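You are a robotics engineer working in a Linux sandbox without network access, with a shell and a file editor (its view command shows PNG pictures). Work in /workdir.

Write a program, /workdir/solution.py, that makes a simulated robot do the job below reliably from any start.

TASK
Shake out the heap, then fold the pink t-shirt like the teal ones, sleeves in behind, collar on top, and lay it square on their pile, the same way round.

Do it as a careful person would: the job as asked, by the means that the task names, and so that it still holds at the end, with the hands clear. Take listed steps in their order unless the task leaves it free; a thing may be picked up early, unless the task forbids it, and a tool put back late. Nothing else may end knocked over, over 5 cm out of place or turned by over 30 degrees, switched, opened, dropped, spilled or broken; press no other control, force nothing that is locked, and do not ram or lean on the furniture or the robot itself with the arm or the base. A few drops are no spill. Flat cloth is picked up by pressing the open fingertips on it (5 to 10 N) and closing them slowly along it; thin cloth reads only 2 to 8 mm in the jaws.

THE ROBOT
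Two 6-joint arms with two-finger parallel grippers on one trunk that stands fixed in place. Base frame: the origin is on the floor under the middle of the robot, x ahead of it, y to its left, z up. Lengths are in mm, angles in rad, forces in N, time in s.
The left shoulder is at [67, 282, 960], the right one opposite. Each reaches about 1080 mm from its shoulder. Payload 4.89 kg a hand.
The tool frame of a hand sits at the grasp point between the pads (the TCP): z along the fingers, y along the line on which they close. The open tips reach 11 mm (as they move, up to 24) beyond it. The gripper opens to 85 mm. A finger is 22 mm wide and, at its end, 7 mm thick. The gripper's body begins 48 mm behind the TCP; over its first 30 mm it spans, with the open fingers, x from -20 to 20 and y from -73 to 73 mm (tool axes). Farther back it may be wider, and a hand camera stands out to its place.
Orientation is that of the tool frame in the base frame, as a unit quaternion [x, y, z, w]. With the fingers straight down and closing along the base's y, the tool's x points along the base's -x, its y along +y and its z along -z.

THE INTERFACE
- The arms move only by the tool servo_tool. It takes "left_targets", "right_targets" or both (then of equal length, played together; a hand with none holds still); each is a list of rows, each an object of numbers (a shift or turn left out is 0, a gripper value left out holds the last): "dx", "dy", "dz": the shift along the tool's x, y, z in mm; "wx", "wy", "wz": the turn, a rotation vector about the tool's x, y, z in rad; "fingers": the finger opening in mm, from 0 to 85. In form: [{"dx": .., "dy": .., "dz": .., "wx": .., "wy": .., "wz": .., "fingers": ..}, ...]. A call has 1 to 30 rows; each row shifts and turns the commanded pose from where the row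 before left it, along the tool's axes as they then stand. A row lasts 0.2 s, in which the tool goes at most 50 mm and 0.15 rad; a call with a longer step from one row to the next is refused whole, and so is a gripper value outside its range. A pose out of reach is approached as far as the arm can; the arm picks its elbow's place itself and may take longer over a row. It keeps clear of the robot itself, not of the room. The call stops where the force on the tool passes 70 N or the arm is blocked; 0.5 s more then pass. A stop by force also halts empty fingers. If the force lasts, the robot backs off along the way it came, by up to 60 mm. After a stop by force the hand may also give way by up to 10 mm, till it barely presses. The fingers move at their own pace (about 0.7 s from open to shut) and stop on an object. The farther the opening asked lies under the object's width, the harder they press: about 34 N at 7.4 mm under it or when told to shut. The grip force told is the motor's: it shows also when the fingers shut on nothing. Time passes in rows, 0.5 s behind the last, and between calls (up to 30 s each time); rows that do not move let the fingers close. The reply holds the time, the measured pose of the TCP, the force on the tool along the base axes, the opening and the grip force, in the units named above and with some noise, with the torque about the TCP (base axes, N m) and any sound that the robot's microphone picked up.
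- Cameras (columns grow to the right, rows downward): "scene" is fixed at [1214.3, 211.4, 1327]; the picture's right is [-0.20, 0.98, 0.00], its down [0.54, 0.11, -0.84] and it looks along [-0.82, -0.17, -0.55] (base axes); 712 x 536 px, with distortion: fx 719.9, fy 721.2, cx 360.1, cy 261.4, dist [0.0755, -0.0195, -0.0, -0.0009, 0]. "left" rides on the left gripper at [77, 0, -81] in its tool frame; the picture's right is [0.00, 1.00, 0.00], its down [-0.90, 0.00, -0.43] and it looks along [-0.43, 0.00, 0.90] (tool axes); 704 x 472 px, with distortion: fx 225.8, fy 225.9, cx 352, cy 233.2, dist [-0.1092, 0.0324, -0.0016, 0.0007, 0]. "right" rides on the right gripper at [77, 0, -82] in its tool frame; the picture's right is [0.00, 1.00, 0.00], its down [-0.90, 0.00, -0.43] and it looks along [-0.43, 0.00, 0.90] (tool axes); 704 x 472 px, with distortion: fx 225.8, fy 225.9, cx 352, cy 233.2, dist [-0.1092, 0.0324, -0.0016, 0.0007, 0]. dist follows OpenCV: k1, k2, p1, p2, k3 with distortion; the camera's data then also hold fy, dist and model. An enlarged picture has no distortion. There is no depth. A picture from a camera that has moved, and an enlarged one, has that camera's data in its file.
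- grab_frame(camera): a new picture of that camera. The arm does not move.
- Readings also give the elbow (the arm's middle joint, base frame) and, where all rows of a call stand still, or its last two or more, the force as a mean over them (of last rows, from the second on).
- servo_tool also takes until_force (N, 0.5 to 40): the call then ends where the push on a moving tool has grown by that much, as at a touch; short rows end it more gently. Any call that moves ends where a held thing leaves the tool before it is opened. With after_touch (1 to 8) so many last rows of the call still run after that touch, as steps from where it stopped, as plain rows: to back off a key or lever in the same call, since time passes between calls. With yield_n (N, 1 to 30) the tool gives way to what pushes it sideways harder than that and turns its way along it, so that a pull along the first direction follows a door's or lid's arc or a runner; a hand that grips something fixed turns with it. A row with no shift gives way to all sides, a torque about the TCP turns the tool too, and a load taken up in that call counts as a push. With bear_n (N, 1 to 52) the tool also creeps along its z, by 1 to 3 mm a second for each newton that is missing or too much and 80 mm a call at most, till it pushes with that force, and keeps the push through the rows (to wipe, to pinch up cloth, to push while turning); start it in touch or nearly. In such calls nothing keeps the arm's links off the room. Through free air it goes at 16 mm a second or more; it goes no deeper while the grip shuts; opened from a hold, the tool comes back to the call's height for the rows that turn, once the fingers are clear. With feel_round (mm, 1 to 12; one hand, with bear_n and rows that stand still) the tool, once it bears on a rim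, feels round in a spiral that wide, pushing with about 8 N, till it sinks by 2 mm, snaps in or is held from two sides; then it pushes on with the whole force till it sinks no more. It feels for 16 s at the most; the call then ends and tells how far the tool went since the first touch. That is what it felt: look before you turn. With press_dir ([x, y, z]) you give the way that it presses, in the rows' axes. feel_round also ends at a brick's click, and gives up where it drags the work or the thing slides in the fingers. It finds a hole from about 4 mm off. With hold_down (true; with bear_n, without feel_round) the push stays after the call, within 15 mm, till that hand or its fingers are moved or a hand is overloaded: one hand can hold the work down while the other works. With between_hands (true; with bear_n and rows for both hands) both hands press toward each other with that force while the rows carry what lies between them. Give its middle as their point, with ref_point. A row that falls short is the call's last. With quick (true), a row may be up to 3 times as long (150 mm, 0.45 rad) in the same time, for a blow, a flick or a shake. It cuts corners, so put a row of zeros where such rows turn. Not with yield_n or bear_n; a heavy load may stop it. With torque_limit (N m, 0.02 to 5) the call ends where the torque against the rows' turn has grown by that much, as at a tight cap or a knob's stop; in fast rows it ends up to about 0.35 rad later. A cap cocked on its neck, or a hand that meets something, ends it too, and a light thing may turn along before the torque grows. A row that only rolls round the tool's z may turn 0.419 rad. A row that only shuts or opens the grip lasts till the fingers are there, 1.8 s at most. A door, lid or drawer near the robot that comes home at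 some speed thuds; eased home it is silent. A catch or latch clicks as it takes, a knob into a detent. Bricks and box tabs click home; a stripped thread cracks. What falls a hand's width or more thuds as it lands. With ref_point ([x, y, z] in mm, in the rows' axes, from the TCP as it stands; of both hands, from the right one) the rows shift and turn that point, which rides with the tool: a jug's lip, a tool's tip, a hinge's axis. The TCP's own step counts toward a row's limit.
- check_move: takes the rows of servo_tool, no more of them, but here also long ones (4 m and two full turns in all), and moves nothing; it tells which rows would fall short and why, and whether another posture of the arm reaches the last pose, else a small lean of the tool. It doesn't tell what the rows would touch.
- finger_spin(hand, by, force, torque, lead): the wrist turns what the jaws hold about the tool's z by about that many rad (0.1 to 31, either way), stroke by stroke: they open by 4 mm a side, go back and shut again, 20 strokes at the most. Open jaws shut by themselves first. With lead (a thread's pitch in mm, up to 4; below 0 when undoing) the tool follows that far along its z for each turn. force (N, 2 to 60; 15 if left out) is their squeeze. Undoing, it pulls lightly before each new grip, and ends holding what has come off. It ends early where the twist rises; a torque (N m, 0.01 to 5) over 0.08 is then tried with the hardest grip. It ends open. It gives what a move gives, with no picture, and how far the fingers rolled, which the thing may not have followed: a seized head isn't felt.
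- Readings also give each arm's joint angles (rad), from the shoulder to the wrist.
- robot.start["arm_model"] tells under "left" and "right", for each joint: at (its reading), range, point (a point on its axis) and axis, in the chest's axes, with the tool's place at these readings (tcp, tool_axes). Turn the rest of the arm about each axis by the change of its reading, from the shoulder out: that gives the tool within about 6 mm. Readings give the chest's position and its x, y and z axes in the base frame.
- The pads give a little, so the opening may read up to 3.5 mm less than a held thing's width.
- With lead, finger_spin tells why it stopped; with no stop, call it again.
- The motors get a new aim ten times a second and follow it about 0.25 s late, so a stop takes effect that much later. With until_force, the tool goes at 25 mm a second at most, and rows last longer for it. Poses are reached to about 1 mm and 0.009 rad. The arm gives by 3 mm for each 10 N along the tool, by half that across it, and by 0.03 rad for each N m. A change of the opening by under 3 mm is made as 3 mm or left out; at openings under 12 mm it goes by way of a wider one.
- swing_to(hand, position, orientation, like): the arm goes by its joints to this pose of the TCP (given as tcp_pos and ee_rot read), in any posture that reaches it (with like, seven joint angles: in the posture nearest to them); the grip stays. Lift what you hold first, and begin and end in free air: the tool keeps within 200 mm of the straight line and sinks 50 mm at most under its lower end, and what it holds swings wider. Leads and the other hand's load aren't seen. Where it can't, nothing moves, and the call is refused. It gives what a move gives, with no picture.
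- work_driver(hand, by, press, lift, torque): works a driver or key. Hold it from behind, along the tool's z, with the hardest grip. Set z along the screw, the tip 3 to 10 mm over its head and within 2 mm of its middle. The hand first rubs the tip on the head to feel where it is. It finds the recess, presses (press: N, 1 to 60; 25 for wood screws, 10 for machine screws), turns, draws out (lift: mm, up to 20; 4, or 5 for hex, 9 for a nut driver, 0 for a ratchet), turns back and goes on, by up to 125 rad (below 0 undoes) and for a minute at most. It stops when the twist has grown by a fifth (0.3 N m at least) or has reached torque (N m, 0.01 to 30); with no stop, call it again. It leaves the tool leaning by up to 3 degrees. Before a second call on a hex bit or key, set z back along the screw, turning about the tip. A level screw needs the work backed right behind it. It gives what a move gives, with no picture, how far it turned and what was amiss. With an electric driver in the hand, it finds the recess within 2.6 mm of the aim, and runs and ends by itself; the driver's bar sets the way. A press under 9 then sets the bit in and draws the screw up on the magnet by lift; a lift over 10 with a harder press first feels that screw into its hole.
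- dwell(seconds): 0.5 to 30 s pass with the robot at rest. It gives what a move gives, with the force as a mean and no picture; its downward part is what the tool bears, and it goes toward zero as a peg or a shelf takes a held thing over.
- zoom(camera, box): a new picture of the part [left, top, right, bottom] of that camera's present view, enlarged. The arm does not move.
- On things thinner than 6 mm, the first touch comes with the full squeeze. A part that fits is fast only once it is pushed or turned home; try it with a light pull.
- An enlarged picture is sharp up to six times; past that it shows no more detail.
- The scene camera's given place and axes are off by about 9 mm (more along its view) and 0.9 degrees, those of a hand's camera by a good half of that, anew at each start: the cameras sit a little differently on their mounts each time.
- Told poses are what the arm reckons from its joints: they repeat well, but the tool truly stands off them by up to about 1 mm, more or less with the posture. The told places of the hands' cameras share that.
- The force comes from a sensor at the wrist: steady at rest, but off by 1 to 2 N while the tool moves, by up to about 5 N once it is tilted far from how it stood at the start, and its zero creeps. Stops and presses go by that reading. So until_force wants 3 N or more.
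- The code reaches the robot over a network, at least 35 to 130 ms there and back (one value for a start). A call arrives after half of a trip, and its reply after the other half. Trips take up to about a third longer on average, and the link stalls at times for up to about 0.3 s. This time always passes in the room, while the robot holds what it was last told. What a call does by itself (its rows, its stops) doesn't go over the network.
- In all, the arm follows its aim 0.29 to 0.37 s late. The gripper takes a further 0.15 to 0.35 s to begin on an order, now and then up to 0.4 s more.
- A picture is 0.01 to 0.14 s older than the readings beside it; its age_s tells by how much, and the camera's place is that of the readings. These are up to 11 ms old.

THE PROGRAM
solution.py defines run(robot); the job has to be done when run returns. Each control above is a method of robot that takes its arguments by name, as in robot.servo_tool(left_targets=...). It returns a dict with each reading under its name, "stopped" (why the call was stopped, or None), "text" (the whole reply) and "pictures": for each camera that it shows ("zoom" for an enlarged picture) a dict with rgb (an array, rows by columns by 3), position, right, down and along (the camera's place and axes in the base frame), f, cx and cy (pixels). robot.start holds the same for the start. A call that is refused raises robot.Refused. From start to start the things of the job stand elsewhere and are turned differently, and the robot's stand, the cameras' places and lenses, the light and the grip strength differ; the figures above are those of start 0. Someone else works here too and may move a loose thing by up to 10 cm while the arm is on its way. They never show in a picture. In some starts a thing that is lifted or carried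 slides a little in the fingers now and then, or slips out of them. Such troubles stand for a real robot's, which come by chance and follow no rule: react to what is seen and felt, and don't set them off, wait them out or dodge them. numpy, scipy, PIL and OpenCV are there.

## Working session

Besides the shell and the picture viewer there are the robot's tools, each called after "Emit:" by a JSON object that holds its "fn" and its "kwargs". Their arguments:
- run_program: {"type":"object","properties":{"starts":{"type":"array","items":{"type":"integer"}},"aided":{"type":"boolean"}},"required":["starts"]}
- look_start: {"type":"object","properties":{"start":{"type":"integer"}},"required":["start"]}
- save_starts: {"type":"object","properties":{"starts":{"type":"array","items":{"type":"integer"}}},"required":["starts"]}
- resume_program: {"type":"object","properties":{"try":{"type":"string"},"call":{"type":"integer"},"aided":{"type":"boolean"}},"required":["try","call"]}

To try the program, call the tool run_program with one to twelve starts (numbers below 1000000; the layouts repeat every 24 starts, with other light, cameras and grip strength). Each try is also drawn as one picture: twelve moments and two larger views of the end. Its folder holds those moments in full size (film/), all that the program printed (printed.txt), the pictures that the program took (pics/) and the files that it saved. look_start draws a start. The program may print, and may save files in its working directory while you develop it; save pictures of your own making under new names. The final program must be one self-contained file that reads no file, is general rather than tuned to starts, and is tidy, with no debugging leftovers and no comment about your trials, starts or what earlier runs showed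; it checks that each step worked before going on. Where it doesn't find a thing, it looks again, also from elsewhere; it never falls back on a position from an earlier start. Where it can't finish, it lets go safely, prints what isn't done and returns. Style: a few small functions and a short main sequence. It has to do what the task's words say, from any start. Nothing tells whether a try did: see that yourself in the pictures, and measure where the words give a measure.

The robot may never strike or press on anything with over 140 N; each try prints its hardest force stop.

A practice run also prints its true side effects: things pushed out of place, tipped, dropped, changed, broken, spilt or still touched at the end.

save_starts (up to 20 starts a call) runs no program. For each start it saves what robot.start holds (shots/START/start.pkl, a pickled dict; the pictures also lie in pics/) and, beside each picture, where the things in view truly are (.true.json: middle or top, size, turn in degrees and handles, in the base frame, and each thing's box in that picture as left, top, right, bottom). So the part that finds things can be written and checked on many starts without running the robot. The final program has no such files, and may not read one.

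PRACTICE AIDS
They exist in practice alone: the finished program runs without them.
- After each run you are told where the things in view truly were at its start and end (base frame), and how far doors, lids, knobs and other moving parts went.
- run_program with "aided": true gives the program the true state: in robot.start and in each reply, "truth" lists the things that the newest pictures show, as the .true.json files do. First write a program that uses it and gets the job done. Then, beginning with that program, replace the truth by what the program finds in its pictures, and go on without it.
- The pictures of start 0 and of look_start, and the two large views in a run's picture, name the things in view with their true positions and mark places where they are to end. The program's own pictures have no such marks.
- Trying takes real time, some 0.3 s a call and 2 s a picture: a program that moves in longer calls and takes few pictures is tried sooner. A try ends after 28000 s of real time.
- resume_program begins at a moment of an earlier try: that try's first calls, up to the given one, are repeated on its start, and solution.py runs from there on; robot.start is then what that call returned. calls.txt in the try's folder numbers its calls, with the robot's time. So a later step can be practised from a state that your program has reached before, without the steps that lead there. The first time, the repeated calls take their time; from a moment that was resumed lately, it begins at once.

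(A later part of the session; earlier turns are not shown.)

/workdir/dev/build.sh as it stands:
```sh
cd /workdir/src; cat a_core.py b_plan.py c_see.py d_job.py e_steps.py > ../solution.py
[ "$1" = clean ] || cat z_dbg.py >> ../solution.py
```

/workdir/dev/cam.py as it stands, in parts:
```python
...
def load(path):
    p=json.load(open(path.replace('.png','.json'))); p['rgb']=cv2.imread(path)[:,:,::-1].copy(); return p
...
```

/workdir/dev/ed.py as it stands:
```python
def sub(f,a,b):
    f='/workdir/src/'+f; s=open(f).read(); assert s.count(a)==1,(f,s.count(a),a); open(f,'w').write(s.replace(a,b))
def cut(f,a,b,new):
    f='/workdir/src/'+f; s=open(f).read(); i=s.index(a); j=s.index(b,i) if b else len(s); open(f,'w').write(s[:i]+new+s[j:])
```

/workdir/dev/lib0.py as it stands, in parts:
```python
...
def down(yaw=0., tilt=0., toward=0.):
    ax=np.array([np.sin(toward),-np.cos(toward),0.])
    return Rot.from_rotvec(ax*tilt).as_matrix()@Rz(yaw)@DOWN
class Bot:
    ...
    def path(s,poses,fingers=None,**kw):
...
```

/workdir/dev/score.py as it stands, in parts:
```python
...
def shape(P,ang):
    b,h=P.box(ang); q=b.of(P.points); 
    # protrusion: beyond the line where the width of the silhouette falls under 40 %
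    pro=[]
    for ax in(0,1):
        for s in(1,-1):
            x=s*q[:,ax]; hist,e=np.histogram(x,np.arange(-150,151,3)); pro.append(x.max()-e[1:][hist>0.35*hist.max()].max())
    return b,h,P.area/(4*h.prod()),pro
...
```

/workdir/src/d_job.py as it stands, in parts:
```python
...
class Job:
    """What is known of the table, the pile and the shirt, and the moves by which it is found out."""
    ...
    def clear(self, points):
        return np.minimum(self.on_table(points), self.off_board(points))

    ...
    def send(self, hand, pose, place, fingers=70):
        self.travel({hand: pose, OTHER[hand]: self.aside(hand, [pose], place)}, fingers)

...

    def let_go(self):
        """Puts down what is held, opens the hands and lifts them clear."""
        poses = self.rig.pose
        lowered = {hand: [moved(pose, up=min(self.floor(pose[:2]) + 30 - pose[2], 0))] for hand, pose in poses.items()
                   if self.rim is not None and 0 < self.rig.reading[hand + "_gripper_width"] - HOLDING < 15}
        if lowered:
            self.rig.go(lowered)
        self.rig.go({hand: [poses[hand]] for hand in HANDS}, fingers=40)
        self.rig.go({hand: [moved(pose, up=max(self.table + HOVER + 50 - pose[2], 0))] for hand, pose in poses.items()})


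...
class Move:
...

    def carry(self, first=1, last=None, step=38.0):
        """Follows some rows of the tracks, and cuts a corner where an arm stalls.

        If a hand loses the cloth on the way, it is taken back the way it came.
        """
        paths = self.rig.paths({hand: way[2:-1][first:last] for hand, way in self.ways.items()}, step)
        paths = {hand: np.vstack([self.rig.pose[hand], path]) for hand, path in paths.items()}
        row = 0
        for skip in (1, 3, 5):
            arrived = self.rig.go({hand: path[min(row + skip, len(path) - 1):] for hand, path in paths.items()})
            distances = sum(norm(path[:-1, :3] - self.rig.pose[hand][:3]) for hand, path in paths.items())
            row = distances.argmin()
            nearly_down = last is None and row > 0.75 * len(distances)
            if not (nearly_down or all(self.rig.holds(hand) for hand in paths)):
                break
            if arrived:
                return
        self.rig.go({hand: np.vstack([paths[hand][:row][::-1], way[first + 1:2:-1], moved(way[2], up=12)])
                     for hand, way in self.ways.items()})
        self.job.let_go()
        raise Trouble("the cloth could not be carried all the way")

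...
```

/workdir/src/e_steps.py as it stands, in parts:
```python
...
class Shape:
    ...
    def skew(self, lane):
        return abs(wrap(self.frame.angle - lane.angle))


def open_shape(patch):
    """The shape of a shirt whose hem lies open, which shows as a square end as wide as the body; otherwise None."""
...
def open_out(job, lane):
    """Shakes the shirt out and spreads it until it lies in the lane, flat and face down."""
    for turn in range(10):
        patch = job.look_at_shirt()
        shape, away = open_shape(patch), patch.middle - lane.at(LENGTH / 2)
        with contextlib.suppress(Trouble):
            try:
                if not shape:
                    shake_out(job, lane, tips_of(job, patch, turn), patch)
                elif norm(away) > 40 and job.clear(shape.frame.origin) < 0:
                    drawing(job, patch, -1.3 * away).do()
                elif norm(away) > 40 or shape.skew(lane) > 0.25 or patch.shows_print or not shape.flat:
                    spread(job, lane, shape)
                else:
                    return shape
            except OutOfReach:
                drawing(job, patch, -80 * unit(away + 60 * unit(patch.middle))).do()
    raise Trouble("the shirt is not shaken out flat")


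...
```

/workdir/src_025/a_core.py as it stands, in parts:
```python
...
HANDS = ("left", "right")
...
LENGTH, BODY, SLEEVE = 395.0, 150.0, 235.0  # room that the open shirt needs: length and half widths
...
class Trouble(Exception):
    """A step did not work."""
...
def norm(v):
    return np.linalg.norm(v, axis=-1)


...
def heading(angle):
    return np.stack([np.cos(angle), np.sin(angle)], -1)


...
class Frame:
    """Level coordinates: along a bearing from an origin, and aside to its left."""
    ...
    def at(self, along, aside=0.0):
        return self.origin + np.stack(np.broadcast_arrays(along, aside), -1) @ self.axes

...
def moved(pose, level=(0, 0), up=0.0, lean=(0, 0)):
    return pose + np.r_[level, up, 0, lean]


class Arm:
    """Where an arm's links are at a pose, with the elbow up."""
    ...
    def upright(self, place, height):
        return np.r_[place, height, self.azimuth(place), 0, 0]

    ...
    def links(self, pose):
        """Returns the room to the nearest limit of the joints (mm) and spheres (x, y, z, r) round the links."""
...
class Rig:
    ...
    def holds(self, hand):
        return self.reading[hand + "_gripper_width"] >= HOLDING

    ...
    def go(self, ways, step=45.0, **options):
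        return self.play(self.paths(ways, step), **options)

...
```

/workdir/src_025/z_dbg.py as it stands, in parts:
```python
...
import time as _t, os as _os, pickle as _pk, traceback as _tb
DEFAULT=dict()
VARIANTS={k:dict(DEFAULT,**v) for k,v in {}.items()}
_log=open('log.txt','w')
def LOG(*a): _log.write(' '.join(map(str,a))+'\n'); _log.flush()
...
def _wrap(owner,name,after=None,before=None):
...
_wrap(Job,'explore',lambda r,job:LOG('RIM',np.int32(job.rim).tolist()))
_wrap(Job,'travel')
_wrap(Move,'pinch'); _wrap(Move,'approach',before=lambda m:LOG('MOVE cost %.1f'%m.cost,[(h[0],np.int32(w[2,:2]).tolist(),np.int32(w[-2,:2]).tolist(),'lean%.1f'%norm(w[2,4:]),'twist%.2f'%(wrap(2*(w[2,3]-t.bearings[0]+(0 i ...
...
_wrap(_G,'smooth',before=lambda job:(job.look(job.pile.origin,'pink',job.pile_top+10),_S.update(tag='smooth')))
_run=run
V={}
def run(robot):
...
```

```bash
cd /workdir && ls runs | tail -30; cat runs/028*/log.txt | cut -c1-220 | head -70
```

```text
024_start1142
024_start1146
024_start1147
024_start1150
025_start1153
025_start1156
025_start1157
025_start1161
025_start1162
025_start1165
025_start1167
025_start1168
025_start1169
025_start1172
025_start1173
025_start1175
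026_start1152
026_start1154
026_start1155
026_start1158
026_start1159
026_start1160
026_start1163
026_start1164
026_start1166
026_start1170
026_start1171
026_start1174
027_start1131
028_start1130
variant
RIM [[1217, 159], [1199, 318], [1196, 330], [1178, 384], [1175, 390], [1166, 399], [1157, 402], [977, 402], [689, 399], [623, 396], [611, 393], [602, 390], [578, 378], [557, 357], [551, 348], [548, 342], [542, 324], [539
PILE [693.4 138.5] 84.3
1 t 150.0 dt2 rows 1 l:[471.4, 292.5, 1084.2] F[0.4, -0.3, -0.4] w70.0 g0.0 r:[777.6, -301.7, 1177.7] F[0.2, 0.2, 0.1] w70.7 g0.1 
2 zoom {'camera': 'right', 'box': [150, 0, 550, 290]}
LOOK start 2 at 787 -319 738 0.070 area 30258 print 39 right
3 grab_frame {'camera': 'scene'}
glance pink 40518 changed 0
STEP shake_out
FIRST [ 709 -305] rel -5
MOVE cost 1.7 [('l', [715, -273], [555, -76], 'lean0.4', 'twist0.00'), ('r', [860, -369], [938, -151], 'lean0.0', 'twist0.00')]
4 t 156.1 dt6 rows 6 l:[708.1, -268.0, 893.5] F[0.6, -0.3, 0.0] w45.2 g0.0 r:[861.3, -370.1, 893.6] F[0.3, 0.0, 0.0] w44.8 g0.0 
5 grab_frame {'camera': 'scene'}
glance pink 37458 changed 0
undisturbed
6 t 158.8 dt13 rows 4 l:[708.7, -269.0, 781.4] F[0.4, -0.3, 0.6] w45.2 g0.0 r:[861.5, -369.9, 780.4] F[0.4, 0.3, 0.3] w44.8 g0.0 
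7 t 159.9 dt11 rows 2 l:[708.5, -269.1, 765.6] F[-0.1, 0.4, 8.6] w45.5 g1.2 r:[860.9, -370.2, 765.1] F[-1.2, 0.3, 10.5] w45.2 g2.1 
8 t 162.0 dt24 rows 3 l:[707.9, -268.6, 767.4] F[2.2, -0.5, 8.4] w7.6 g33.0 r:[861.0, -370.8, 767.6] F[-1.1, -0.9, 11.7] w6.5 g4.2 
9 t 162.9 dt10 rows 1 l:[707.9, -268.5, 767.5] F[1.9, -0.6, 8.3] w7.6 g33.1 r:[861.0, -370.7, 767.6] F[-1.2, -0.9, 11.2] w6.5 g4.8 
10 t 165.8 dt42 rows 11 l:[517.5, -314.8, 1081.5] F[0.2, 0.0, 0.7] w0.0 g0.1 r:[874.5, -396.1, 1083.2] F[0.0, -0.3, 0.4] w3.2 g36.7 stopped in row 11 (left hand): the held thing left the tool; the commanded pose is now t
11 t 168.9 dt31 rows 12 l:[707.5, -268.3, 772.8] F[0.7, -0.8, 0.0] w0.0 g0.0 r:[860.9, -370.3, 775.9] F[0.8, 0.4, 1.4] w3.2 g36.6 
12 t 169.8 dt11 rows 1 r:[861.0, -370.5, 776.0] F[0.6, 0.7, 1.1] w3.2 g36.3 
13 t 171.2 dt16 rows 1 l:[707.6, -268.4, 773.0] F[0.7, -0.6, -0.3] w40.0 g0.0 r:[860.8, -370.1, 774.8] F[0.6, 0.8, -0.1] w40.0 g0.1 
14 t 172.7 dt11 rows 4 l:[707.4, -268.2, 941.1] F[0.1, -0.6, 0.4] w40.0 g0.0 r:[860.6, -369.9, 943.1] F[0.4, 0.1, -0.3] w40.0 g0.0 
TROUBLE in carry : the cloth could not be carried all the way
TROUBLE in shake_out : the cloth could not be carried all the way
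15 t 174.8 dt3 rows 6 l:[471.3, 292.2, 1083.8] F[-0.1, -0.6, -0.4] w70.0 g0.1 r:[791.4, -318.5, 1177.9] F[-0.1, 0.5, 0.1] w70.0 g0.1 
16 zoom {'camera': 'right', 'box': [150, 0, 550, 290]}
17 t 176.8 dt2 rows 3 l:[501.3, 329.7, 1244.1] F[-0.5, -0.3, -0.3] w84.8 g0.1 r:[501.0, -330.2, 1243.0] F[0.7, 0.7, 0.9] w85.1 g0.0 
18 grab_frame {'camera': 'left'}
19 grab_frame {'camera': 'right'}
20 t 179.1 dt3 rows 3 l:[474.7, 594.6, 1244.1] F[0.7, -0.3, -0.3] w84.8 g0.1 r:[373.0, -97.6, 1242.4] F[0.0, 0.3, -0.3] w85.1 g0.1 
21 grab_frame {'camera': 'left'}
22 grab_frame {'camera': 'right'}
23 t 182.3 dt2 rows 5 l:[373.6, 96.8, 1243.7] F[0.7, -0.2, 0.8] w84.8 g0.0 r:[473.7, -596.3, 1243.8] F[-0.3, 0.5, 0.6] w85.1 g0.2 
24 grab_frame {'camera': 'left'}
25 grab_frame {'camera': 'right'}
TROUBLE in search : the shirt and the pile were not both found
TROUBLE in look : the shirt and the pile were not both found
TROUBLE in open_out : the shirt and the pile were not both found
TROUBLE in fold : the shirt and the pile were not both found
26 t 186.7 dt3 rows 4 l:[373.8, 96.1, 1243.3] F[-0.3, -0.4, 0.7] w70.0 g0.0 r:[791.8, -319.2, 1177.9] F[-0.4, -0.3, -0.1] w70.0 g0.2 
27 zoom {'camera': 'right', 'box': [150, 0, 550, 290]}
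28 t 189.3 dt2 rows 3 l:[502.1, 329.6, 1243.7] F[-0.5, -0.4, 0.4] w84.8 g0.0 r:[501.0, -331.1, 1242.5] F[0.2, 0.5, 0.5] w85.1 g0.0 
29 grab_frame {'camera': 'left'}
30 grab_frame {'camera': 'right'}
31 t 191.5 dt2 rows 3 l:[474.5, 594.8, 1244.0] F[-0.2, -0.1, 0.4] w84.8 g0.1 r:[372.8, -96.7, 1242.6] F[0.0, 0.7, 0.3] w85.1 g0.0 
32 grab_frame {'camera': 'left'}
33 grab_frame {'camera': 'right'}
34 t 195.6 dt5 rows 5 l:[375.0, 97.3, 1243.4] F[0.4, -0.6, 0.1] w84.8 g0.0 r:[475.2, -594.9, 1243.1] F[0.1, -0.1, -0.3] w85.1 g0.1 
35 grab_frame {'camera': 'left'}
36 grab_frame {'camera': 'right'}
TROUBLE in search : the shirt and the pile were not both found
TROUBLE in look : the shirt and the pile were not both found
TROUBLE in open_out : the shirt and the pile were not both found
TROUBLE in fold : the shirt and the pile were not both found
Traceback (most recent call last):
  File "solution.py", line 577, in look
    patch = Patch(view, colour)
  File "solution.py", line 395, in __init__
    raise Trouble(f"nothing {colour} is in view")
<run_path>.Trouble: nothing pink is in view

During handling of the above exception, another exception occurred:

Traceback (most recent call last):
  File "solution.py", line 1296, in run
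    try: _run(Spy(robot))
         ~~~~^^^^^^^^^^^^
  File "solution.py", line 1310, in _run
```

```bash
cd /workdir && python - <<'E'
exec(open('dev/ed.py').read())
sub('d_job.py','''    def let_go(self):
''','''    def set_down(self, hand):
        """Lays cloth that hangs from one hand where the table is clearest."""
        arm = self.rig.arm[hand]
        spots = arm.base[:2] + np.array([740, 860])[:, None, None] * heading(np.linspace(-1.2, 1.2, 49))
        near, self.shirt = spots[:, self.clear(spots).min(0).argmax()]
        self.send(hand, arm.upright(near, self.table + 380), near, fingers=0)
        self.rig.go({hand: [arm.upright(self.shirt, self.table + 60)]})
        self.let_go()

    def let_go(self):
''')
sub('d_job.py','''    def carry(self, first=1, last=None, step=38.0):
        """Follows some rows of the tracks, and cuts a corner where an arm stalls.

        If a hand loses the cloth on the way, it is taken back the way it came.
        """
''','''    def check_hanging(self):
        """If one of two raised hands has lost the cloth, the other one sets it down."""
        holding = [hand for hand in self.ways if self.rig.holds(hand)]
        if len(holding) == 1 and self.rig.pose[holding[0]][2] > self.job.table + 200:
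            self.job.set_down(holding[0])
            raise Trouble("a hand lost the cloth")

    def carry(self, first=1, last=None, step=38.0):
        """Follows some rows of the tracks, and cuts a corner where an arm stalls.

        If a hand loses the cloth low down and early on, it is taken back the way it came.
        """
        self.check_hanging()
''')
sub('d_job.py','''            distances = sum(norm(path[:-1, :3]''','''            self.check_hanging()
            distances = sum(norm(path[:-1, :3]''')
sub('d_job.py','nearly_down = last is None and row > 0.75 * len(distances)','nearly_down = last is None and (first > 1 or row > 0.75 * len(distances))')
sub('d_job.py','if len(holding) == 1 and self.rig','if len(self.ways) > len(holding) > 0 and self.rig')
sub('e_steps.py','''        shape, away = open_shape(patch), patch.middle - lane.at(LENGTH / 2)
''','''        shape, away = open_shape(patch), patch.middle - lane.at(LENGTH / 2)
        leeway = max(turn / 4, 1)
        astray = norm(away) > 40 * leeway
''')
sub('e_steps.py','elif norm(away) > 40 and job.clear','elif astray and job.clear')
sub('e_steps.py','elif norm(away) > 40 or shape.skew(lane) > 0.25 or','elif astray or shape.skew(lane) > 0.25 * leeway or')
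sub('z_dbg.py',"_wrap(Job,'travel')","_wrap(Job,'travel'); _wrap(Job,'set_down',lambda r,job,h:LOG('SET DOWN',h,np.int32(job.shirt),'clear %.0f'%job.clear(job.shirt)))")
E
sh dev/build.sh; cat dev/mock.py | head -120; cat runs/028*/calls.txt | head -5; grep -n "" runs/024_start1131/log.txt | grep -n -i -B8 -A6 "w0.0 g" | sed -n 1,5p | cut -c1-200; grep -n "span\|STEP" runs/024_start1131/log.txt | head -20
```

```text
"""Kinematic dry run with drawn pictures."""
import sys,pickle,os,numpy as np,time,cv2,re
from scipy.spatial.transform import Rotation
L=pickle.load(open('/workdir/dev/layouts.pkl','rb'))
sym=lambda P:np.array(P+[(s,-y) for s,y in P[::-1]],float)
class Mock:
    class Refused(Exception): pass
    def __init__(s,k,G):
        s.G=G; s.v=L[k%24]; s.start=pickle.load(open(f'/workdir/shots/{k%24}/start.pkl','rb')); s.r={a:b for a,b in s.start.items() if a!='pictures'}; s.t=0; s.rng=np.random.default_rng(k)
        t=s.v['table']; F=G['Frame']; s.T=F(t[:2],t[2]); p=s.v['things']['folded teal t-shirt']; s.P=F(p['centre'][:2],np.radians(p['yaw']-90)); s.sides=set(); s.first=1; s.mingap=99; s.minroom=99
        s.j=s.rng.normal(0,1,3)*[6,6,.025]*(k>=24)
    def reply(s,**k): return dict(s.r,clock=round(s.t,1),stopped=None,text='',pictures={})|k
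    def floor(s,p): return 790 if (np.abs(s.P.of(p[:2]))<95).all() else 740
    def servo_tool(s,quick=False,until_force=None,**kw):
        stop=None; n=max(map(len,kw.values())); assert 0<n<=30 and len({len(v) for v in kw.values()})==1
        rig=s.G['Rig'](s); 
        for i in range(n):
            for h in('left','right'):
                if h+'_targets' not in kw: continue
                row=kw[h+'_targets'][i]; p=np.array(s.r[h+'_tcp_pos']); R=Rotation.from_quat(s.r[h+'_ee_rot'])
                d=np.array([row.get(k,0) for k in('dx','dy','dz')]); w=np.array([row.get(k,0) for k in('wx','wy','wz')])
                assert np.linalg.norm(d)<=50*(1+2*quick)+1e-6 and np.linalg.norm(w)<=.15*(1+2*quick)+1e-6,(d,w,quick)
                p=p+R.apply(d); R=R*Rotation.from_rotvec(w)
                if until_force and p[2]-24.5<s.floor(p): p[2]=s.floor(p)+24.5; stop='force'
                if until_force and len(kw)==2 and h=='right' and np.linalg.norm(p[:2]-s.r['left_tcp_pos'][:2])>(415 if s.G['_S']['tag']=='laid' else 275): stop='force'
                if 'fingers' in row: s.r[h+'_gripper_width']=max(row['fingers'],3 if p[2]<775 else 0)
                s.r[h+'_tcp_pos']=np.round(p,2).tolist(); s.r[h+'_ee_rot']=R.as_quat().tolist(); s.r[h+'_ft_force']=[0,0,7.*(p[2]+R.apply([0,0,24.5])[2]<745)]
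            rig.reading=s.r; (r1,a),(r2,b)=(rig.arm[h].links(rig.measured(h)) for h in('left','right')); g=s.G['gap'](a,b)
            s.mingap=min(s.mingap,g); s.minroom=min(s.minroom,r1,r2)
            if g<-5 or min(r1,r2)<-8: s.G['LOG']('VIOLATION gap %.0f room %.0f %.0f'%(g,r1,r2))
            s.t+=.4 if until_force else .2
            if stop: break
        s.t+=.7; return s.reply(stopped=stop)
    def shirt(s):
        S=s.G['_S']; tag=S['tag']
        if tag=='start':
            t=s.v['things']['pink t-shirt']; C=np.array(t['own_corners'])[:,:2]; c=np.array(t['centre'][:2]); e=s.G['across'](s.G['unit'](C[3]-C[2]))
            return np.array([C[2],c+e*85,C[3],c-e*85]),742
        lane=S['first' if tag=='laid' else 'lane']; f=s.G['Frame'](lane.at(*s.j[:2]),lane.angle+s.j[2])
        if tag in('placed','smooth'): return s.P.at(*sym([(-95,88),(95,88)]).T),798
        P={'laid':[(75,140),(250,148),(265,225),(300,225)],'flat':[(0,148),(230,150),(240,190),(300,225),(355,140),(395,45)],'strip':[(0,88),(368,88),(395,45)],'half':[(-5,88),(187,88)]}[{'again':'half','tuck':'half'}.get(tag,tag)]
        if tag=='strip':
            s.sides.add(s.t)
            if len(s.sides)<2: return f.at(*np.array(P+[(a,-b) for a,b in [(0,148),(230,150),(240,190),(300,225),(355,140),(395,45)][::-1]],float).T*[[1],[s.first]]),742
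        return f.at(*sym(P).T),742
    def render(s,h,box):
        R=Rotation.from_quat(s.r[h+'_ee_rot']).as_matrix(); k=1.76 if box else 1
        p=dict(position=np.array(s.r[h+'_tcp_pos'])+R@[77,0,-81],right=R@[0,1,0],down=R@[-.903,0,-.43],along=R@[-.43,0,.903],f=226*k,cx=(352-150*bool(box))*k,cy=233*k)
        H,W=(510,704) if box else (472,704); v,u=np.mgrid[:H,:W]; D=((u-p['cx'])/p['f'])[...,None]*p['right']+((v-p['cy'])/p['f'])[...,None]*p['down']+p['along']
        hit=lambda z:p['position'][:2]+D[...,:2]*((z-p['position'][2])/np.minimum(D[...,2:],-1e-3))
        im=np.zeros((H,W,3),'u1')+np.uint8([120,50,60]); t=s.T.of(hit(740)); im[(t>0).all(-1)&(t<(1000,800)).all(-1)]=(180,142,114)
        def paint(P,z,col):
            o=P.min(0)-2; m=cv2.fillPoly(np.zeros((700,700),'u1'),[np.int32(P-o)],1); q=np.float32(hit(z)-o); im[cv2.remap(m,q[...,0],q[...,1],cv2.INTER_NEAREST)>0]=col
        P,z=s.shirt(); paint(s.P.at(*sym([(-97,45),(-75,88),(97,88)]).T),776,(50,130,160)); paint(s.P.at(*np.array([(-18,-65),(-18,65),(-2,65),(-2,-65)]).T),776,(240,240,240)); paint(P,z,(210,80,150))
        if s.G['_S']['tag'] in('half','placed','again','smooth','tuck'): paint(s.G['Frame'](P.mean(0),s.G['bearing'](P[1]-P[0])).at(*np.array([(-18,-60),(-18,60),(-2,60),(-2,-60)]).T),z,(240,240,240))
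        return dict(p,rgb=im)
    def grab_frame(s,camera): return s.reply(pictures={camera:s.start['pictures']['scene'] if camera=='scene' else s.render(camera,None)})
    def zoom(s,camera,box): return s.reply(pictures={'zoom':s.render(camera,box)})
def one(k):
    os.makedirs(f'/tmp/mock/0_start{k}',exist_ok=True); os.chdir(f'/tmp/mock/0_start{k}')
    G={}; exec(compile(open('/workdir/solution.py').read(),'solution.py','exec'),G)
    m=Mock(k,G); t0=time.time(); G['print']=lambda *a:G['LOG']('PRINT',*a)
    try: G['run'](m)
    except Exception as e: G['LOG']('PRINT exception',repr(e))
    log=open('log.txt').read().split('\n'); lane=G['_S'].get('lane')
    return f"{k} {k%24} sim {m.t:.0f} cpu {time.time()-t0:.0f} gap {m.mingap:.0f} room {m.minroom:.0f} lane vu{lane and np.int32(m.T.of(lane.origin))} {lane and np.degrees(lane.angle-m.T.angle)-90:.0f} first {np.int32(m.T.of(G['_S']['first'].origin))} {np.degrees(G['_S']['first'].angle-m.T.angle)-90:.0f} "+' '.join(l.split()[2]+''.join(re.findall(r"\('(.)'",l)) for l in log if l.startswith('MOVE'))+' '+' '.join(l for l in log if l.startswith(('TROUBLE','PRINT','two-hand'))) if lane else f'{k} '+' '.join(log[-2:])
if __name__=='__main__':
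    from multiprocessing import Pool
    with Pool(2) as P:
        for r in P.imap(one,[int(a) for a in sys.argv[1:]]): print(r,flush=True)
1 1.8 s servo_tool
2 1.9 s grab_frame
3 2.0 s grab_frame
4 5.2 s servo_tool
5 5.2 s zoom
3-3:2 grab_frame {'camera': 'left'}
4-4:3 grab_frame {'camera': 'right'}
5-5:search (760, array([607.41055718, 501.87756598]), array([315.55294118, 765.03529412]))
6-6:4 t 6.6 dt6 rows 7 l:[270.1, 826.0, 1199.2] F[0.4, 0.0, 0.1] w70.4 g0.0 r:[500.9, -330.5, 1232.7] F[-0.1, -0.1, -0.4] w70.4 g0.0 
7-7:5 zoom {'camera': 'left', 'box': [150, 0, 550, 290]}
37:STEP shake_out
50:span 439
61:STEP spread
73:span 296
83:STEP shake_out
96:span 435
107:STEP spread
130:STEP shake_out
143:span 376
154:STEP shake_out
178:STEP shake_out
202:STEP shake_out
215:span 375
227:STEP shake_out
240:span 444
251:STEP shake_out
264:span 428
275:STEP shake_out
288:span 385
299:STEP shake_out
```

```bash
cd /workdir && cat > /tmp/t11.py <<'E'
import glob,re,numpy as np,pickle
src=''.join(open(f'/workdir/src/{f}').read() for f in('a_core.py','b_plan.py','c_see.py','d_job.py','e_steps.py'))
exec(src)
num=lambda s:[float(x) for x in re.findall(r'-?\d+\.?\d*',s)]
out={}
for f in glob.glob('/workdir/runs/02[56]_start*/log.txt'):
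    k=int(f.split('start')[1].split('/')[0])%24
    t=open(f).read(); line=lambda k:[l[len(k):] for l in t.split('\n') if l.startswith(k)]
    job=Job.__new__(Job); p=num(line('PILE')[0]); job.pile=Frame(p[:2],np.radians(p[2])); job.pile_half=np.array(p[3:5])/2; job.rim=np.array(eval(line('RIM')[0]),float)
    s=''
    for y in(420,-420):
        spots=np.array([60,y])+np.array([740,860])[:,None,None]*heading(np.linspace(-1.2,1.2,49))
        c=job.clear(spots); i=c.min(0).argmax(); s+=f' | ang {np.linspace(-1.2,1.2,49)[i]:.2f} {np.int32(spots[1,i])} clear {np.int32(c[:,i])}'
    out[k]=f'L{k} lane {line("LANE")[0]}'+s
for k in sorted(out): print(out[k])
E
python /tmp/t11.py
```

```text
L0 lane  [894 -32] 132 rel 0 | ang -0.30 [881 165] clear [140 139] | ang 0.75 [689 166] clear [ 98 114]
L1 lane  [ 823 -101] 87 rel 0 | ang -0.30 [881 165] clear [118 148] | ang 0.55 [793  29] clear [ 53 128]
L2 lane  [ 777 -403] 94 rel 10 | ang -0.75 [ 689 -166] clear [ 61 149] | ang 0.25 [ 893 -207] clear [161 181]
L3 lane  [767 464] 158 rel 20 | ang 0.40 [852 754] clear [224 175] | ang 0.90 [594 253] clear [-110    8]
L4 lane  [ 729 -136] 94 rel 0 | ang -0.45 [834  45] clear [224 197] | ang 0.65 [744 100] clear [158 222]
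L5 lane  [768 -97] 93 rel 0 | ang -0.40 [852  85] clear [202 185] | ang 0.65 [744 100] clear [109 201]
L6 lane  [ 610 -298] 91 rel 0 | ang -0.70 [ 717 -134] clear [186 165] | ang 0.45 [834 -45] clear [201 180]
L7 lane  [494 108] 96 rel 10 | ang 0.50 [814 832] clear [125  56] | ang 1.10 [450 346] clear [137 163]
L8 lane  [752 303] 137 rel -10 | ang 0.35 [867 714] clear [207 170] | ang 0.85 [627 226] clear [-55  15]
L9 lane  [ 583 -439] 85 rel -10 | ang -0.90 [ 594 -253] clear [132 194] | ang 0.25 [ 893 -207] clear [211 213]
L10 lane  [ 722 -160] 92 rel 0 | ang -0.45 [834  45] clear [158 195] | ang 0.65 [744 100] clear [162 156]
L11 lane  [802 296] 162 rel 70 | ang 0.45 [834 794] clear [145 119] | ang 1.10 [450 346] clear [ 92 161]
L12 lane  [ 733 -286] 94 rel 10 | ang -0.65 [ 744 -100] clear [149 197] | ang 0.40 [852 -85] clear [166 185]
L13 lane  [764 -93] 92 rel 10 | ang -0.40 [852  85] clear [189 180] | ang 0.65 [744 100] clear [111 195]
L14 lane  [ 767 -113] 91 rel 0 | ang -0.40 [852  85] clear [160 189] | ang 0.65 [744 100] clear [112 192]
L15 lane  [ 704 -452] 91 rel 10 | ang -0.80 [ 659 -196] clear [ 82 154] | ang 0.20 [ 902 -249] clear [173 177]
L16 lane  [ 604 -351] 89 rel 10 | ang -0.75 [ 689 -166] clear [166 185] | ang 0.40 [852 -85] clear [186 218]
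L17 lane  [ 440 -306] 47 rel -10 | ang -0.85 [ 627 -226] clear [196 189] | ang 0.25 [ 893 -207] clear [176 179]
L18 lane  [992  85] 136 rel 50 | ang -0.20 [902 249] clear [147 171] | ang 0.65 [744 100] clear [ 10 100]
L19 lane  [ 684 -104] 93 rel 10 | ang -0.40 [852  85] clear [166 183] | ang 0.70 [717 134] clear [157 167]
L20 lane  [ 506 -150] 91 rel 0 | ang -0.50 [814   7] clear [217 146] | ang 0.65 [744 100] clear [179 193]
L21 lane  [ 681 -441] 85 rel -10 | ang -0.80 [ 659 -196] clear [ 86 170] | ang 0.25 [ 893 -207] clear [211 215]
L22 lane  [912 174] 151 rel 70 | ang -0.20 [902 249] clear [191 196] | ang 0.85 [627 226] clear [ 59 139]
L23 lane  [ 682 -402] 91 rel -10 | ang -0.80 [ 659 -196] clear [112 200] | ang 0.30 [ 881 -165] clear [195 224]
```

```bash
cd /workdir && sed -i 's/np.array(\[740,860\])/np.array([870,980])/' /tmp/t11.py && python /tmp/t11.py && python - <<'E'
import numpy as np,pickle
src=''.join(open(f'/workdir/src/{f}').read() for f in('a_core.py','b_plan.py','c_see.py','d_job.py','e_steps.py'))
exec(src)
st=pickle.load(open('/workdir/shots/0/start.pkl','rb'))
for h in HANDS:
  a=Arm(st,h)
  for r,z in((870,380),(980,60)):
    for ln in(0.4,0.5,0.6):
        p=moved(a.upright(a.base[:2]+r*heading(0.3),740+z),lean=ln*heading(0.3)); print(h,r,z,ln,round(float(a.links(p)[0])))
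E
```

```text
L0 lane  [894 -32] 132 rel 0 | ang -0.20 [1020  225] clear [174  82] | ang 0.65 [840 173] clear [189 173]
L1 lane  [ 823 -101] 87 rel 0 | ang -0.35 [980  83] clear [193 183] | ang 0.60 [868 133] clear [140 182]
L2 lane  [ 777 -403] 94 rel 10 | ang -0.75 [ 777 -248] clear [156 150] | ang 0.25 [1009 -177] clear [178 201]
L3 lane  [767 464] 158 rel 20 | ang 0.35 [980 756] clear [137  73] | ang 0.90 [669 347] clear [15 28]
L4 lane  [ 729 -136] 94 rel 0 | ang -0.40 [962  38] clear [233 188] | ang 0.60 [868 133] clear [222 197]
L5 lane  [768 -97] 93 rel 0 | ang -0.30 [996 130] clear [183 213] | ang 0.60 [868 133] clear [171 212]
L6 lane  [ 610 -298] 91 rel 0 | ang -0.55 [895 -92] clear [168 207] | ang 0.45 [942   6] clear [176 158]
L7 lane  [494 108] 96 rel 10 | ang 0.55 [895 932] clear [ 25 -62] | ang 0.90 [669 347] clear [157 173]
L8 lane  [752 303] 137 rel -10 | ang 0.35 [980 756] clear [162  73] | ang 0.95 [630 377] clear [ 64 120]
L9 lane  [ 583 -439] 85 rel -10 | ang -0.80 [ 742 -283] clear [192 164] | ang 0.45 [942   6] clear [157 159]
L10 lane  [ 722 -160] 92 rel 0 | ang -0.40 [962  38] clear [180 187] | ang 0.55 [895  92] clear [184 170]
L11 lane  [802 296] 162 rel 70 | ang 0.55 [895 932] clear [73 12] | ang 1.00 [589 404] clear [167 161]
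L12 lane  [ 733 -286] 94 rel 10 | ang -0.60 [ 868 -133] clear [179 165] | ang 0.40 [962 -38] clear [181 188]
L13 lane  [764 -93] 92 rel 10 | ang -0.35 [980  83] clear [180 178] | ang 0.60 [868 133] clear [166 169]
L14 lane  [ 767 -113] 91 rel 0 | ang -0.35 [980  83] clear [172 186] | ang 0.60 [868 133] clear [176 160]
L15 lane  [ 704 -452] 91 rel 10 | ang -0.80 [ 742 -283] clear [160 162] | ang 0.20 [1020 -225] clear [187 220]
L16 lane  [ 604 -351] 89 rel 10 | ang -0.50 [920 -49] clear [173 201] | ang 0.50 [920  49] clear [174 187]
L17 lane  [ 440 -306] 47 rel -10 | ang -0.80 [ 742 -283] clear [208 228] | ang 0.35 [980 -83] clear [142 173]
L18 lane  [992  85] 136 rel 50 | ang -0.25 [1009  177] clear [207 181] | ang 0.65 [840 173] clear [106 174]
L19 lane  [ 684 -104] 93 rel 10 | ang -0.35 [980  83] clear [179 144] | ang 0.60 [868 133] clear [171 169]
L20 lane  [ 506 -150] 91 rel 0 | ang -0.55 [895 -92] clear [117  59] | ang 0.70 [809 211] clear [152 154]
L21 lane  [ 681 -441] 85 rel -10 | ang -0.80 [ 742 -283] clear [177 165] | ang 0.25 [1009 -177] clear [213 206]
L22 lane  [912 174] 151 rel 70 | ang 0.15 [1028  566] clear [142 138] | ang 0.80 [742 283] clear [152 189]
L23 lane  [ 682 -402] 91 rel -10 | ang -0.70 [ 809 -211] clear [170 185] | ang 0.30 [ 996 -130] clear [223 191]
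left 870 380 0.4 48
left 870 380 0.5 76
left 870 380 0.6 102
left 980 60 0.4 30
left 980 60 0.5 51
left 980 60 0.6 69
right 870 380 0.4 48
right 870 380 0.5 76
right 870 380 0.6 102
right 980 60 0.4 30
right 980 60 0.5 51
right 980 60 0.6 69
```

```bash
cd /workdir && python - <<'E'
exec(open('dev/ed.py').read())
cut('d_job.py','''        spots = arm.base[:2] + np.array([740, 860])''','''        self.let_go()

    def let_go''','''        ways = [[moved(arm.upright(arm.base[:2] + (radius + 250 * tilt) * out, self.table + height), lean=tilt * out)
                 for radius, height in ((740, 380), (860, 60))]
                for tilt in (0, 0.5) for out in heading(np.linspace(-1.2, 1.2, 49))]
        high, low = max(ways, key=lambda way: min(self.clear(pose[:2]) for pose in way))
        self.shirt = low[:2]
        self.send(hand, high, self.shirt, fingers=0)
        self.rig.go({hand: [low]})
''')
s=open('src/z_dbg.py').read()
s=s.replace("DEFAULT=dict()","DEFAULT=dict(drop=None)").replace("in {}.items()}","in {1179:dict(drop=('right',6)),1178:dict(drop=('left',6)),1183:dict(drop=('left',4)),1184:dict(drop=('right',4))}.items()}")
s=s.replace("_run=run\n","""def _drop(m,row,slack):
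    if V['drop'] and V['drop'][1]==row:
        h=V['drop'][0]; V['drop']=None; LOG('TEST OPENS',h); m.rig.go({h:[m.rig.pose[h]]*3},fingers=30); m.rig.go({h:[moved(m.rig.pose[h],up=40)]*3},fingers=30); m.rig.go({h:[m.rig.pose[h]]},fingers=0)
_wrap(Move,'stretch',before=_drop)
_run=run
""")
open('src/z_dbg.py','w').write(s)
E
sh dev/build.sh; awk 'length>120{print FILENAME": "FNR}' src/[a-e]_*.py; export OMP_NUM_THREADS=1; time python dev/mock.py $(seq 0 23) 1178 1179 1183 1184 | cut -c1-230
```

```text
0 0 sim 138 cpu 26 gap 27 room 16 lane vu[299   6] 7 first [299 148] 22 0.2rl 0.6rl 0.4rl 0.7l 0.5rl 0.7rl 
1 1 sim 154 cpu 24 gap 29 room 0 lane vu[193  14] -2 first [304 200] 88 1.8rl 5.7rl 0.0rl 6.4rl 3.2rl 0.0l 
2 2 sim 146 cpu 23 gap 19 room 12 lane vu[250   0] 4 first [155  25] -11 4.3lr 2.6lr 0.0rl 3.0rl 2.2lr 4.0lr 
3 3 sim 159 cpu 22 gap 22 room 12 lane vu[287  43] 23 first [165  13] -7 4.7rl 3.1rl 3.6lr 0.0l 4.2rl 0.0l 
4 4 sim 159 cpu 20 gap 26 room 17 lane vu[246  10] 4 first [159 111] -11 1.5rl 1.3rl 0.0rl 0.2rl 1.1rl 0.0l 
5 5 sim 159 cpu 24 gap 13 room -1 lane vu[233   5] 3 first [151  48] -12 2.6rl 2.7rl 0.0rl 2.1rl 1.1rl 0.0l 
6 6 sim 145 cpu 17 gap 20 room 24 lane vu[234   7] 2 first [194  23] -13 1.9lr 1.0lr 0.0rl 0.0rl 0.9rl 3.1rl 
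7 7 sim 160 cpu 22 gap 2 room 19 lane vu[251  10] 6 first [254  16] 6 0.8rl 3.1rl 1.7rl 0.0rl 2.3rl 0.2l 
8 8 sim 156 cpu 20 gap 28 room 15 lane vu[217 -10] 2 first [221   6] 2 1.1rl 3.6rl 0.6rl 0.0l 3.6rl 0.0l 
9 9 sim 145 cpu 21 gap 20 room 16 lane vu[197  13] -6 first [193  45] -21 5.3lr 0.7lr 0.0rl 0.9rl 0.9lr 3.0rl 
10 10 sim 142 cpu 17 gap 18 room 21 lane vu[251  -1] 3 first [158  71] -12 1.6lr 1.8rl 0.0rl 0.5rl 1.3rl 3.9rl 
11 11 sim 158 cpu 24 gap 26 room 19 lane vu[516 162] 73 first [506 156] 73 1.0rl 0.5rl 0.6lr 0.0l 0.5rl 0.0l 
12 12 sim 145 cpu 18 gap 21 room 13 lane vu[191   3] -5 first [145  45] -20 0.8lr 2.3lr 0.0rl 1.3rl 1.0lr 3.6rl 
13 13 sim 156 cpu 25 gap 17 room 5 lane vu[170  21] -8 first [160  17] -8 3.3rl 3.5rl 0.0rl 1.2rl 1.3rl 0.0l 
14 14 sim 158 cpu 18 gap 17 room 3 lane vu[241 -12] 1 first [150  33] -14 2.2rl 3.1rl 0.0rl 2.3rl 1.7rl 0.0l 
15 15 sim 144 cpu 30 gap 0 room 1 lane vu[182  10] -8 first [148  53] -23 11.1lr 1.2lr 0.1rl 4.7rl 1.7lr 3.2lr 
16 16 sim 145 cpu 17 gap 22 room 19 lane vu[171  21] -10 first [172  26] -10 1.2lr 0.7lr 0.0rl 0.2rl 0.9lr 2.3lr 
17 17 sim 146 cpu 17 gap 9 room 19 lane vu[307   0] 3 first [303   5] 3 0.6lr 0.6lr 0.0rl 4.0lr 0.3lr 1.1lr 
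18 18 sim 157 cpu 22 gap 24 room 16 lane vu[359  90] 47 first [300 210] 92 2.8rl 3.4rl 2.1rl 2.4l 1.8rl 0.0l 
19 19 sim 157 cpu 19 gap 24 room 14 lane vu[256   9] 4 first [172  34] -11 1.4rl 1.5rl 0.0rl 0.0rl 1.0rl 0.0l 
20 20 sim 142 cpu 17 gap 22 room 26 lane vu[230   5] 2 first [229  10] 2 0.5rl 0.2rl 0.0rl 0.0rl 0.9lr 2.7rl 
21 21 sim 148 cpu 23 gap 23 room 5 lane vu[201   3] -4 first [145  39] -19 7.1lr 1.3lr 0.0rl 2.4rl 1.3lr 3.2lr 
22 22 sim 163 cpu 19 gap 19 room 23 lane vu[426 128] 61 first [332 146] 76 0.8rl 0.6rl 1.2lr 0.2l 0.6rl 0.0l 
23 23 sim 147 cpu 21 gap 12 room 16 lane vu[240   0] 1 first [171  28] -14 4.0lr 1.2lr 0.0rl 1.1rl 1.6lr 3.2lr 
1178 2 sim 153 cpu 25 gap 19 room 17 lane vu[250   0] 4 first [155  25] -11 4.3lr 2.6lr 0.1rl 2.7rl 2.5lr 4.2lr TROUBLE in carry : a hand lost the cloth TROUBLE in shake_out : a hand lost the cloth
1179 3 sim 164 cpu 24 gap 22 room 11 lane vu[287  43] 23 first [165  13] -7 4.7rl 3.1rl 4.3lr 0.0l 4.7rl 0.0l TROUBLE in carry : a hand lost the cloth TROUBLE in shake_out : a hand lost the cloth
1183 7 sim 165 cpu 26 gap 4 room 23 lane vu[251  10] 6 first [254  16] 6 0.8rl 3.1rl 1.7rl 0.0rl 2.2rl 0.2l TROUBLE in carry : a hand lost the cloth TROUBLE in spread : a hand lost the cloth
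1184 8 sim 161 cpu 26 gap 28 room 13 lane vu[217 -10] 2 first [221   6] 2 1.1rl 3.6rl 0.5rl 0.0l 3.6rl 0.0l TROUBLE in carry : a hand lost the cloth TROUBLE in spread : a hand lost the cloth
real	5m13.732s
user	9m22.350s
sys	0m25.316s
```

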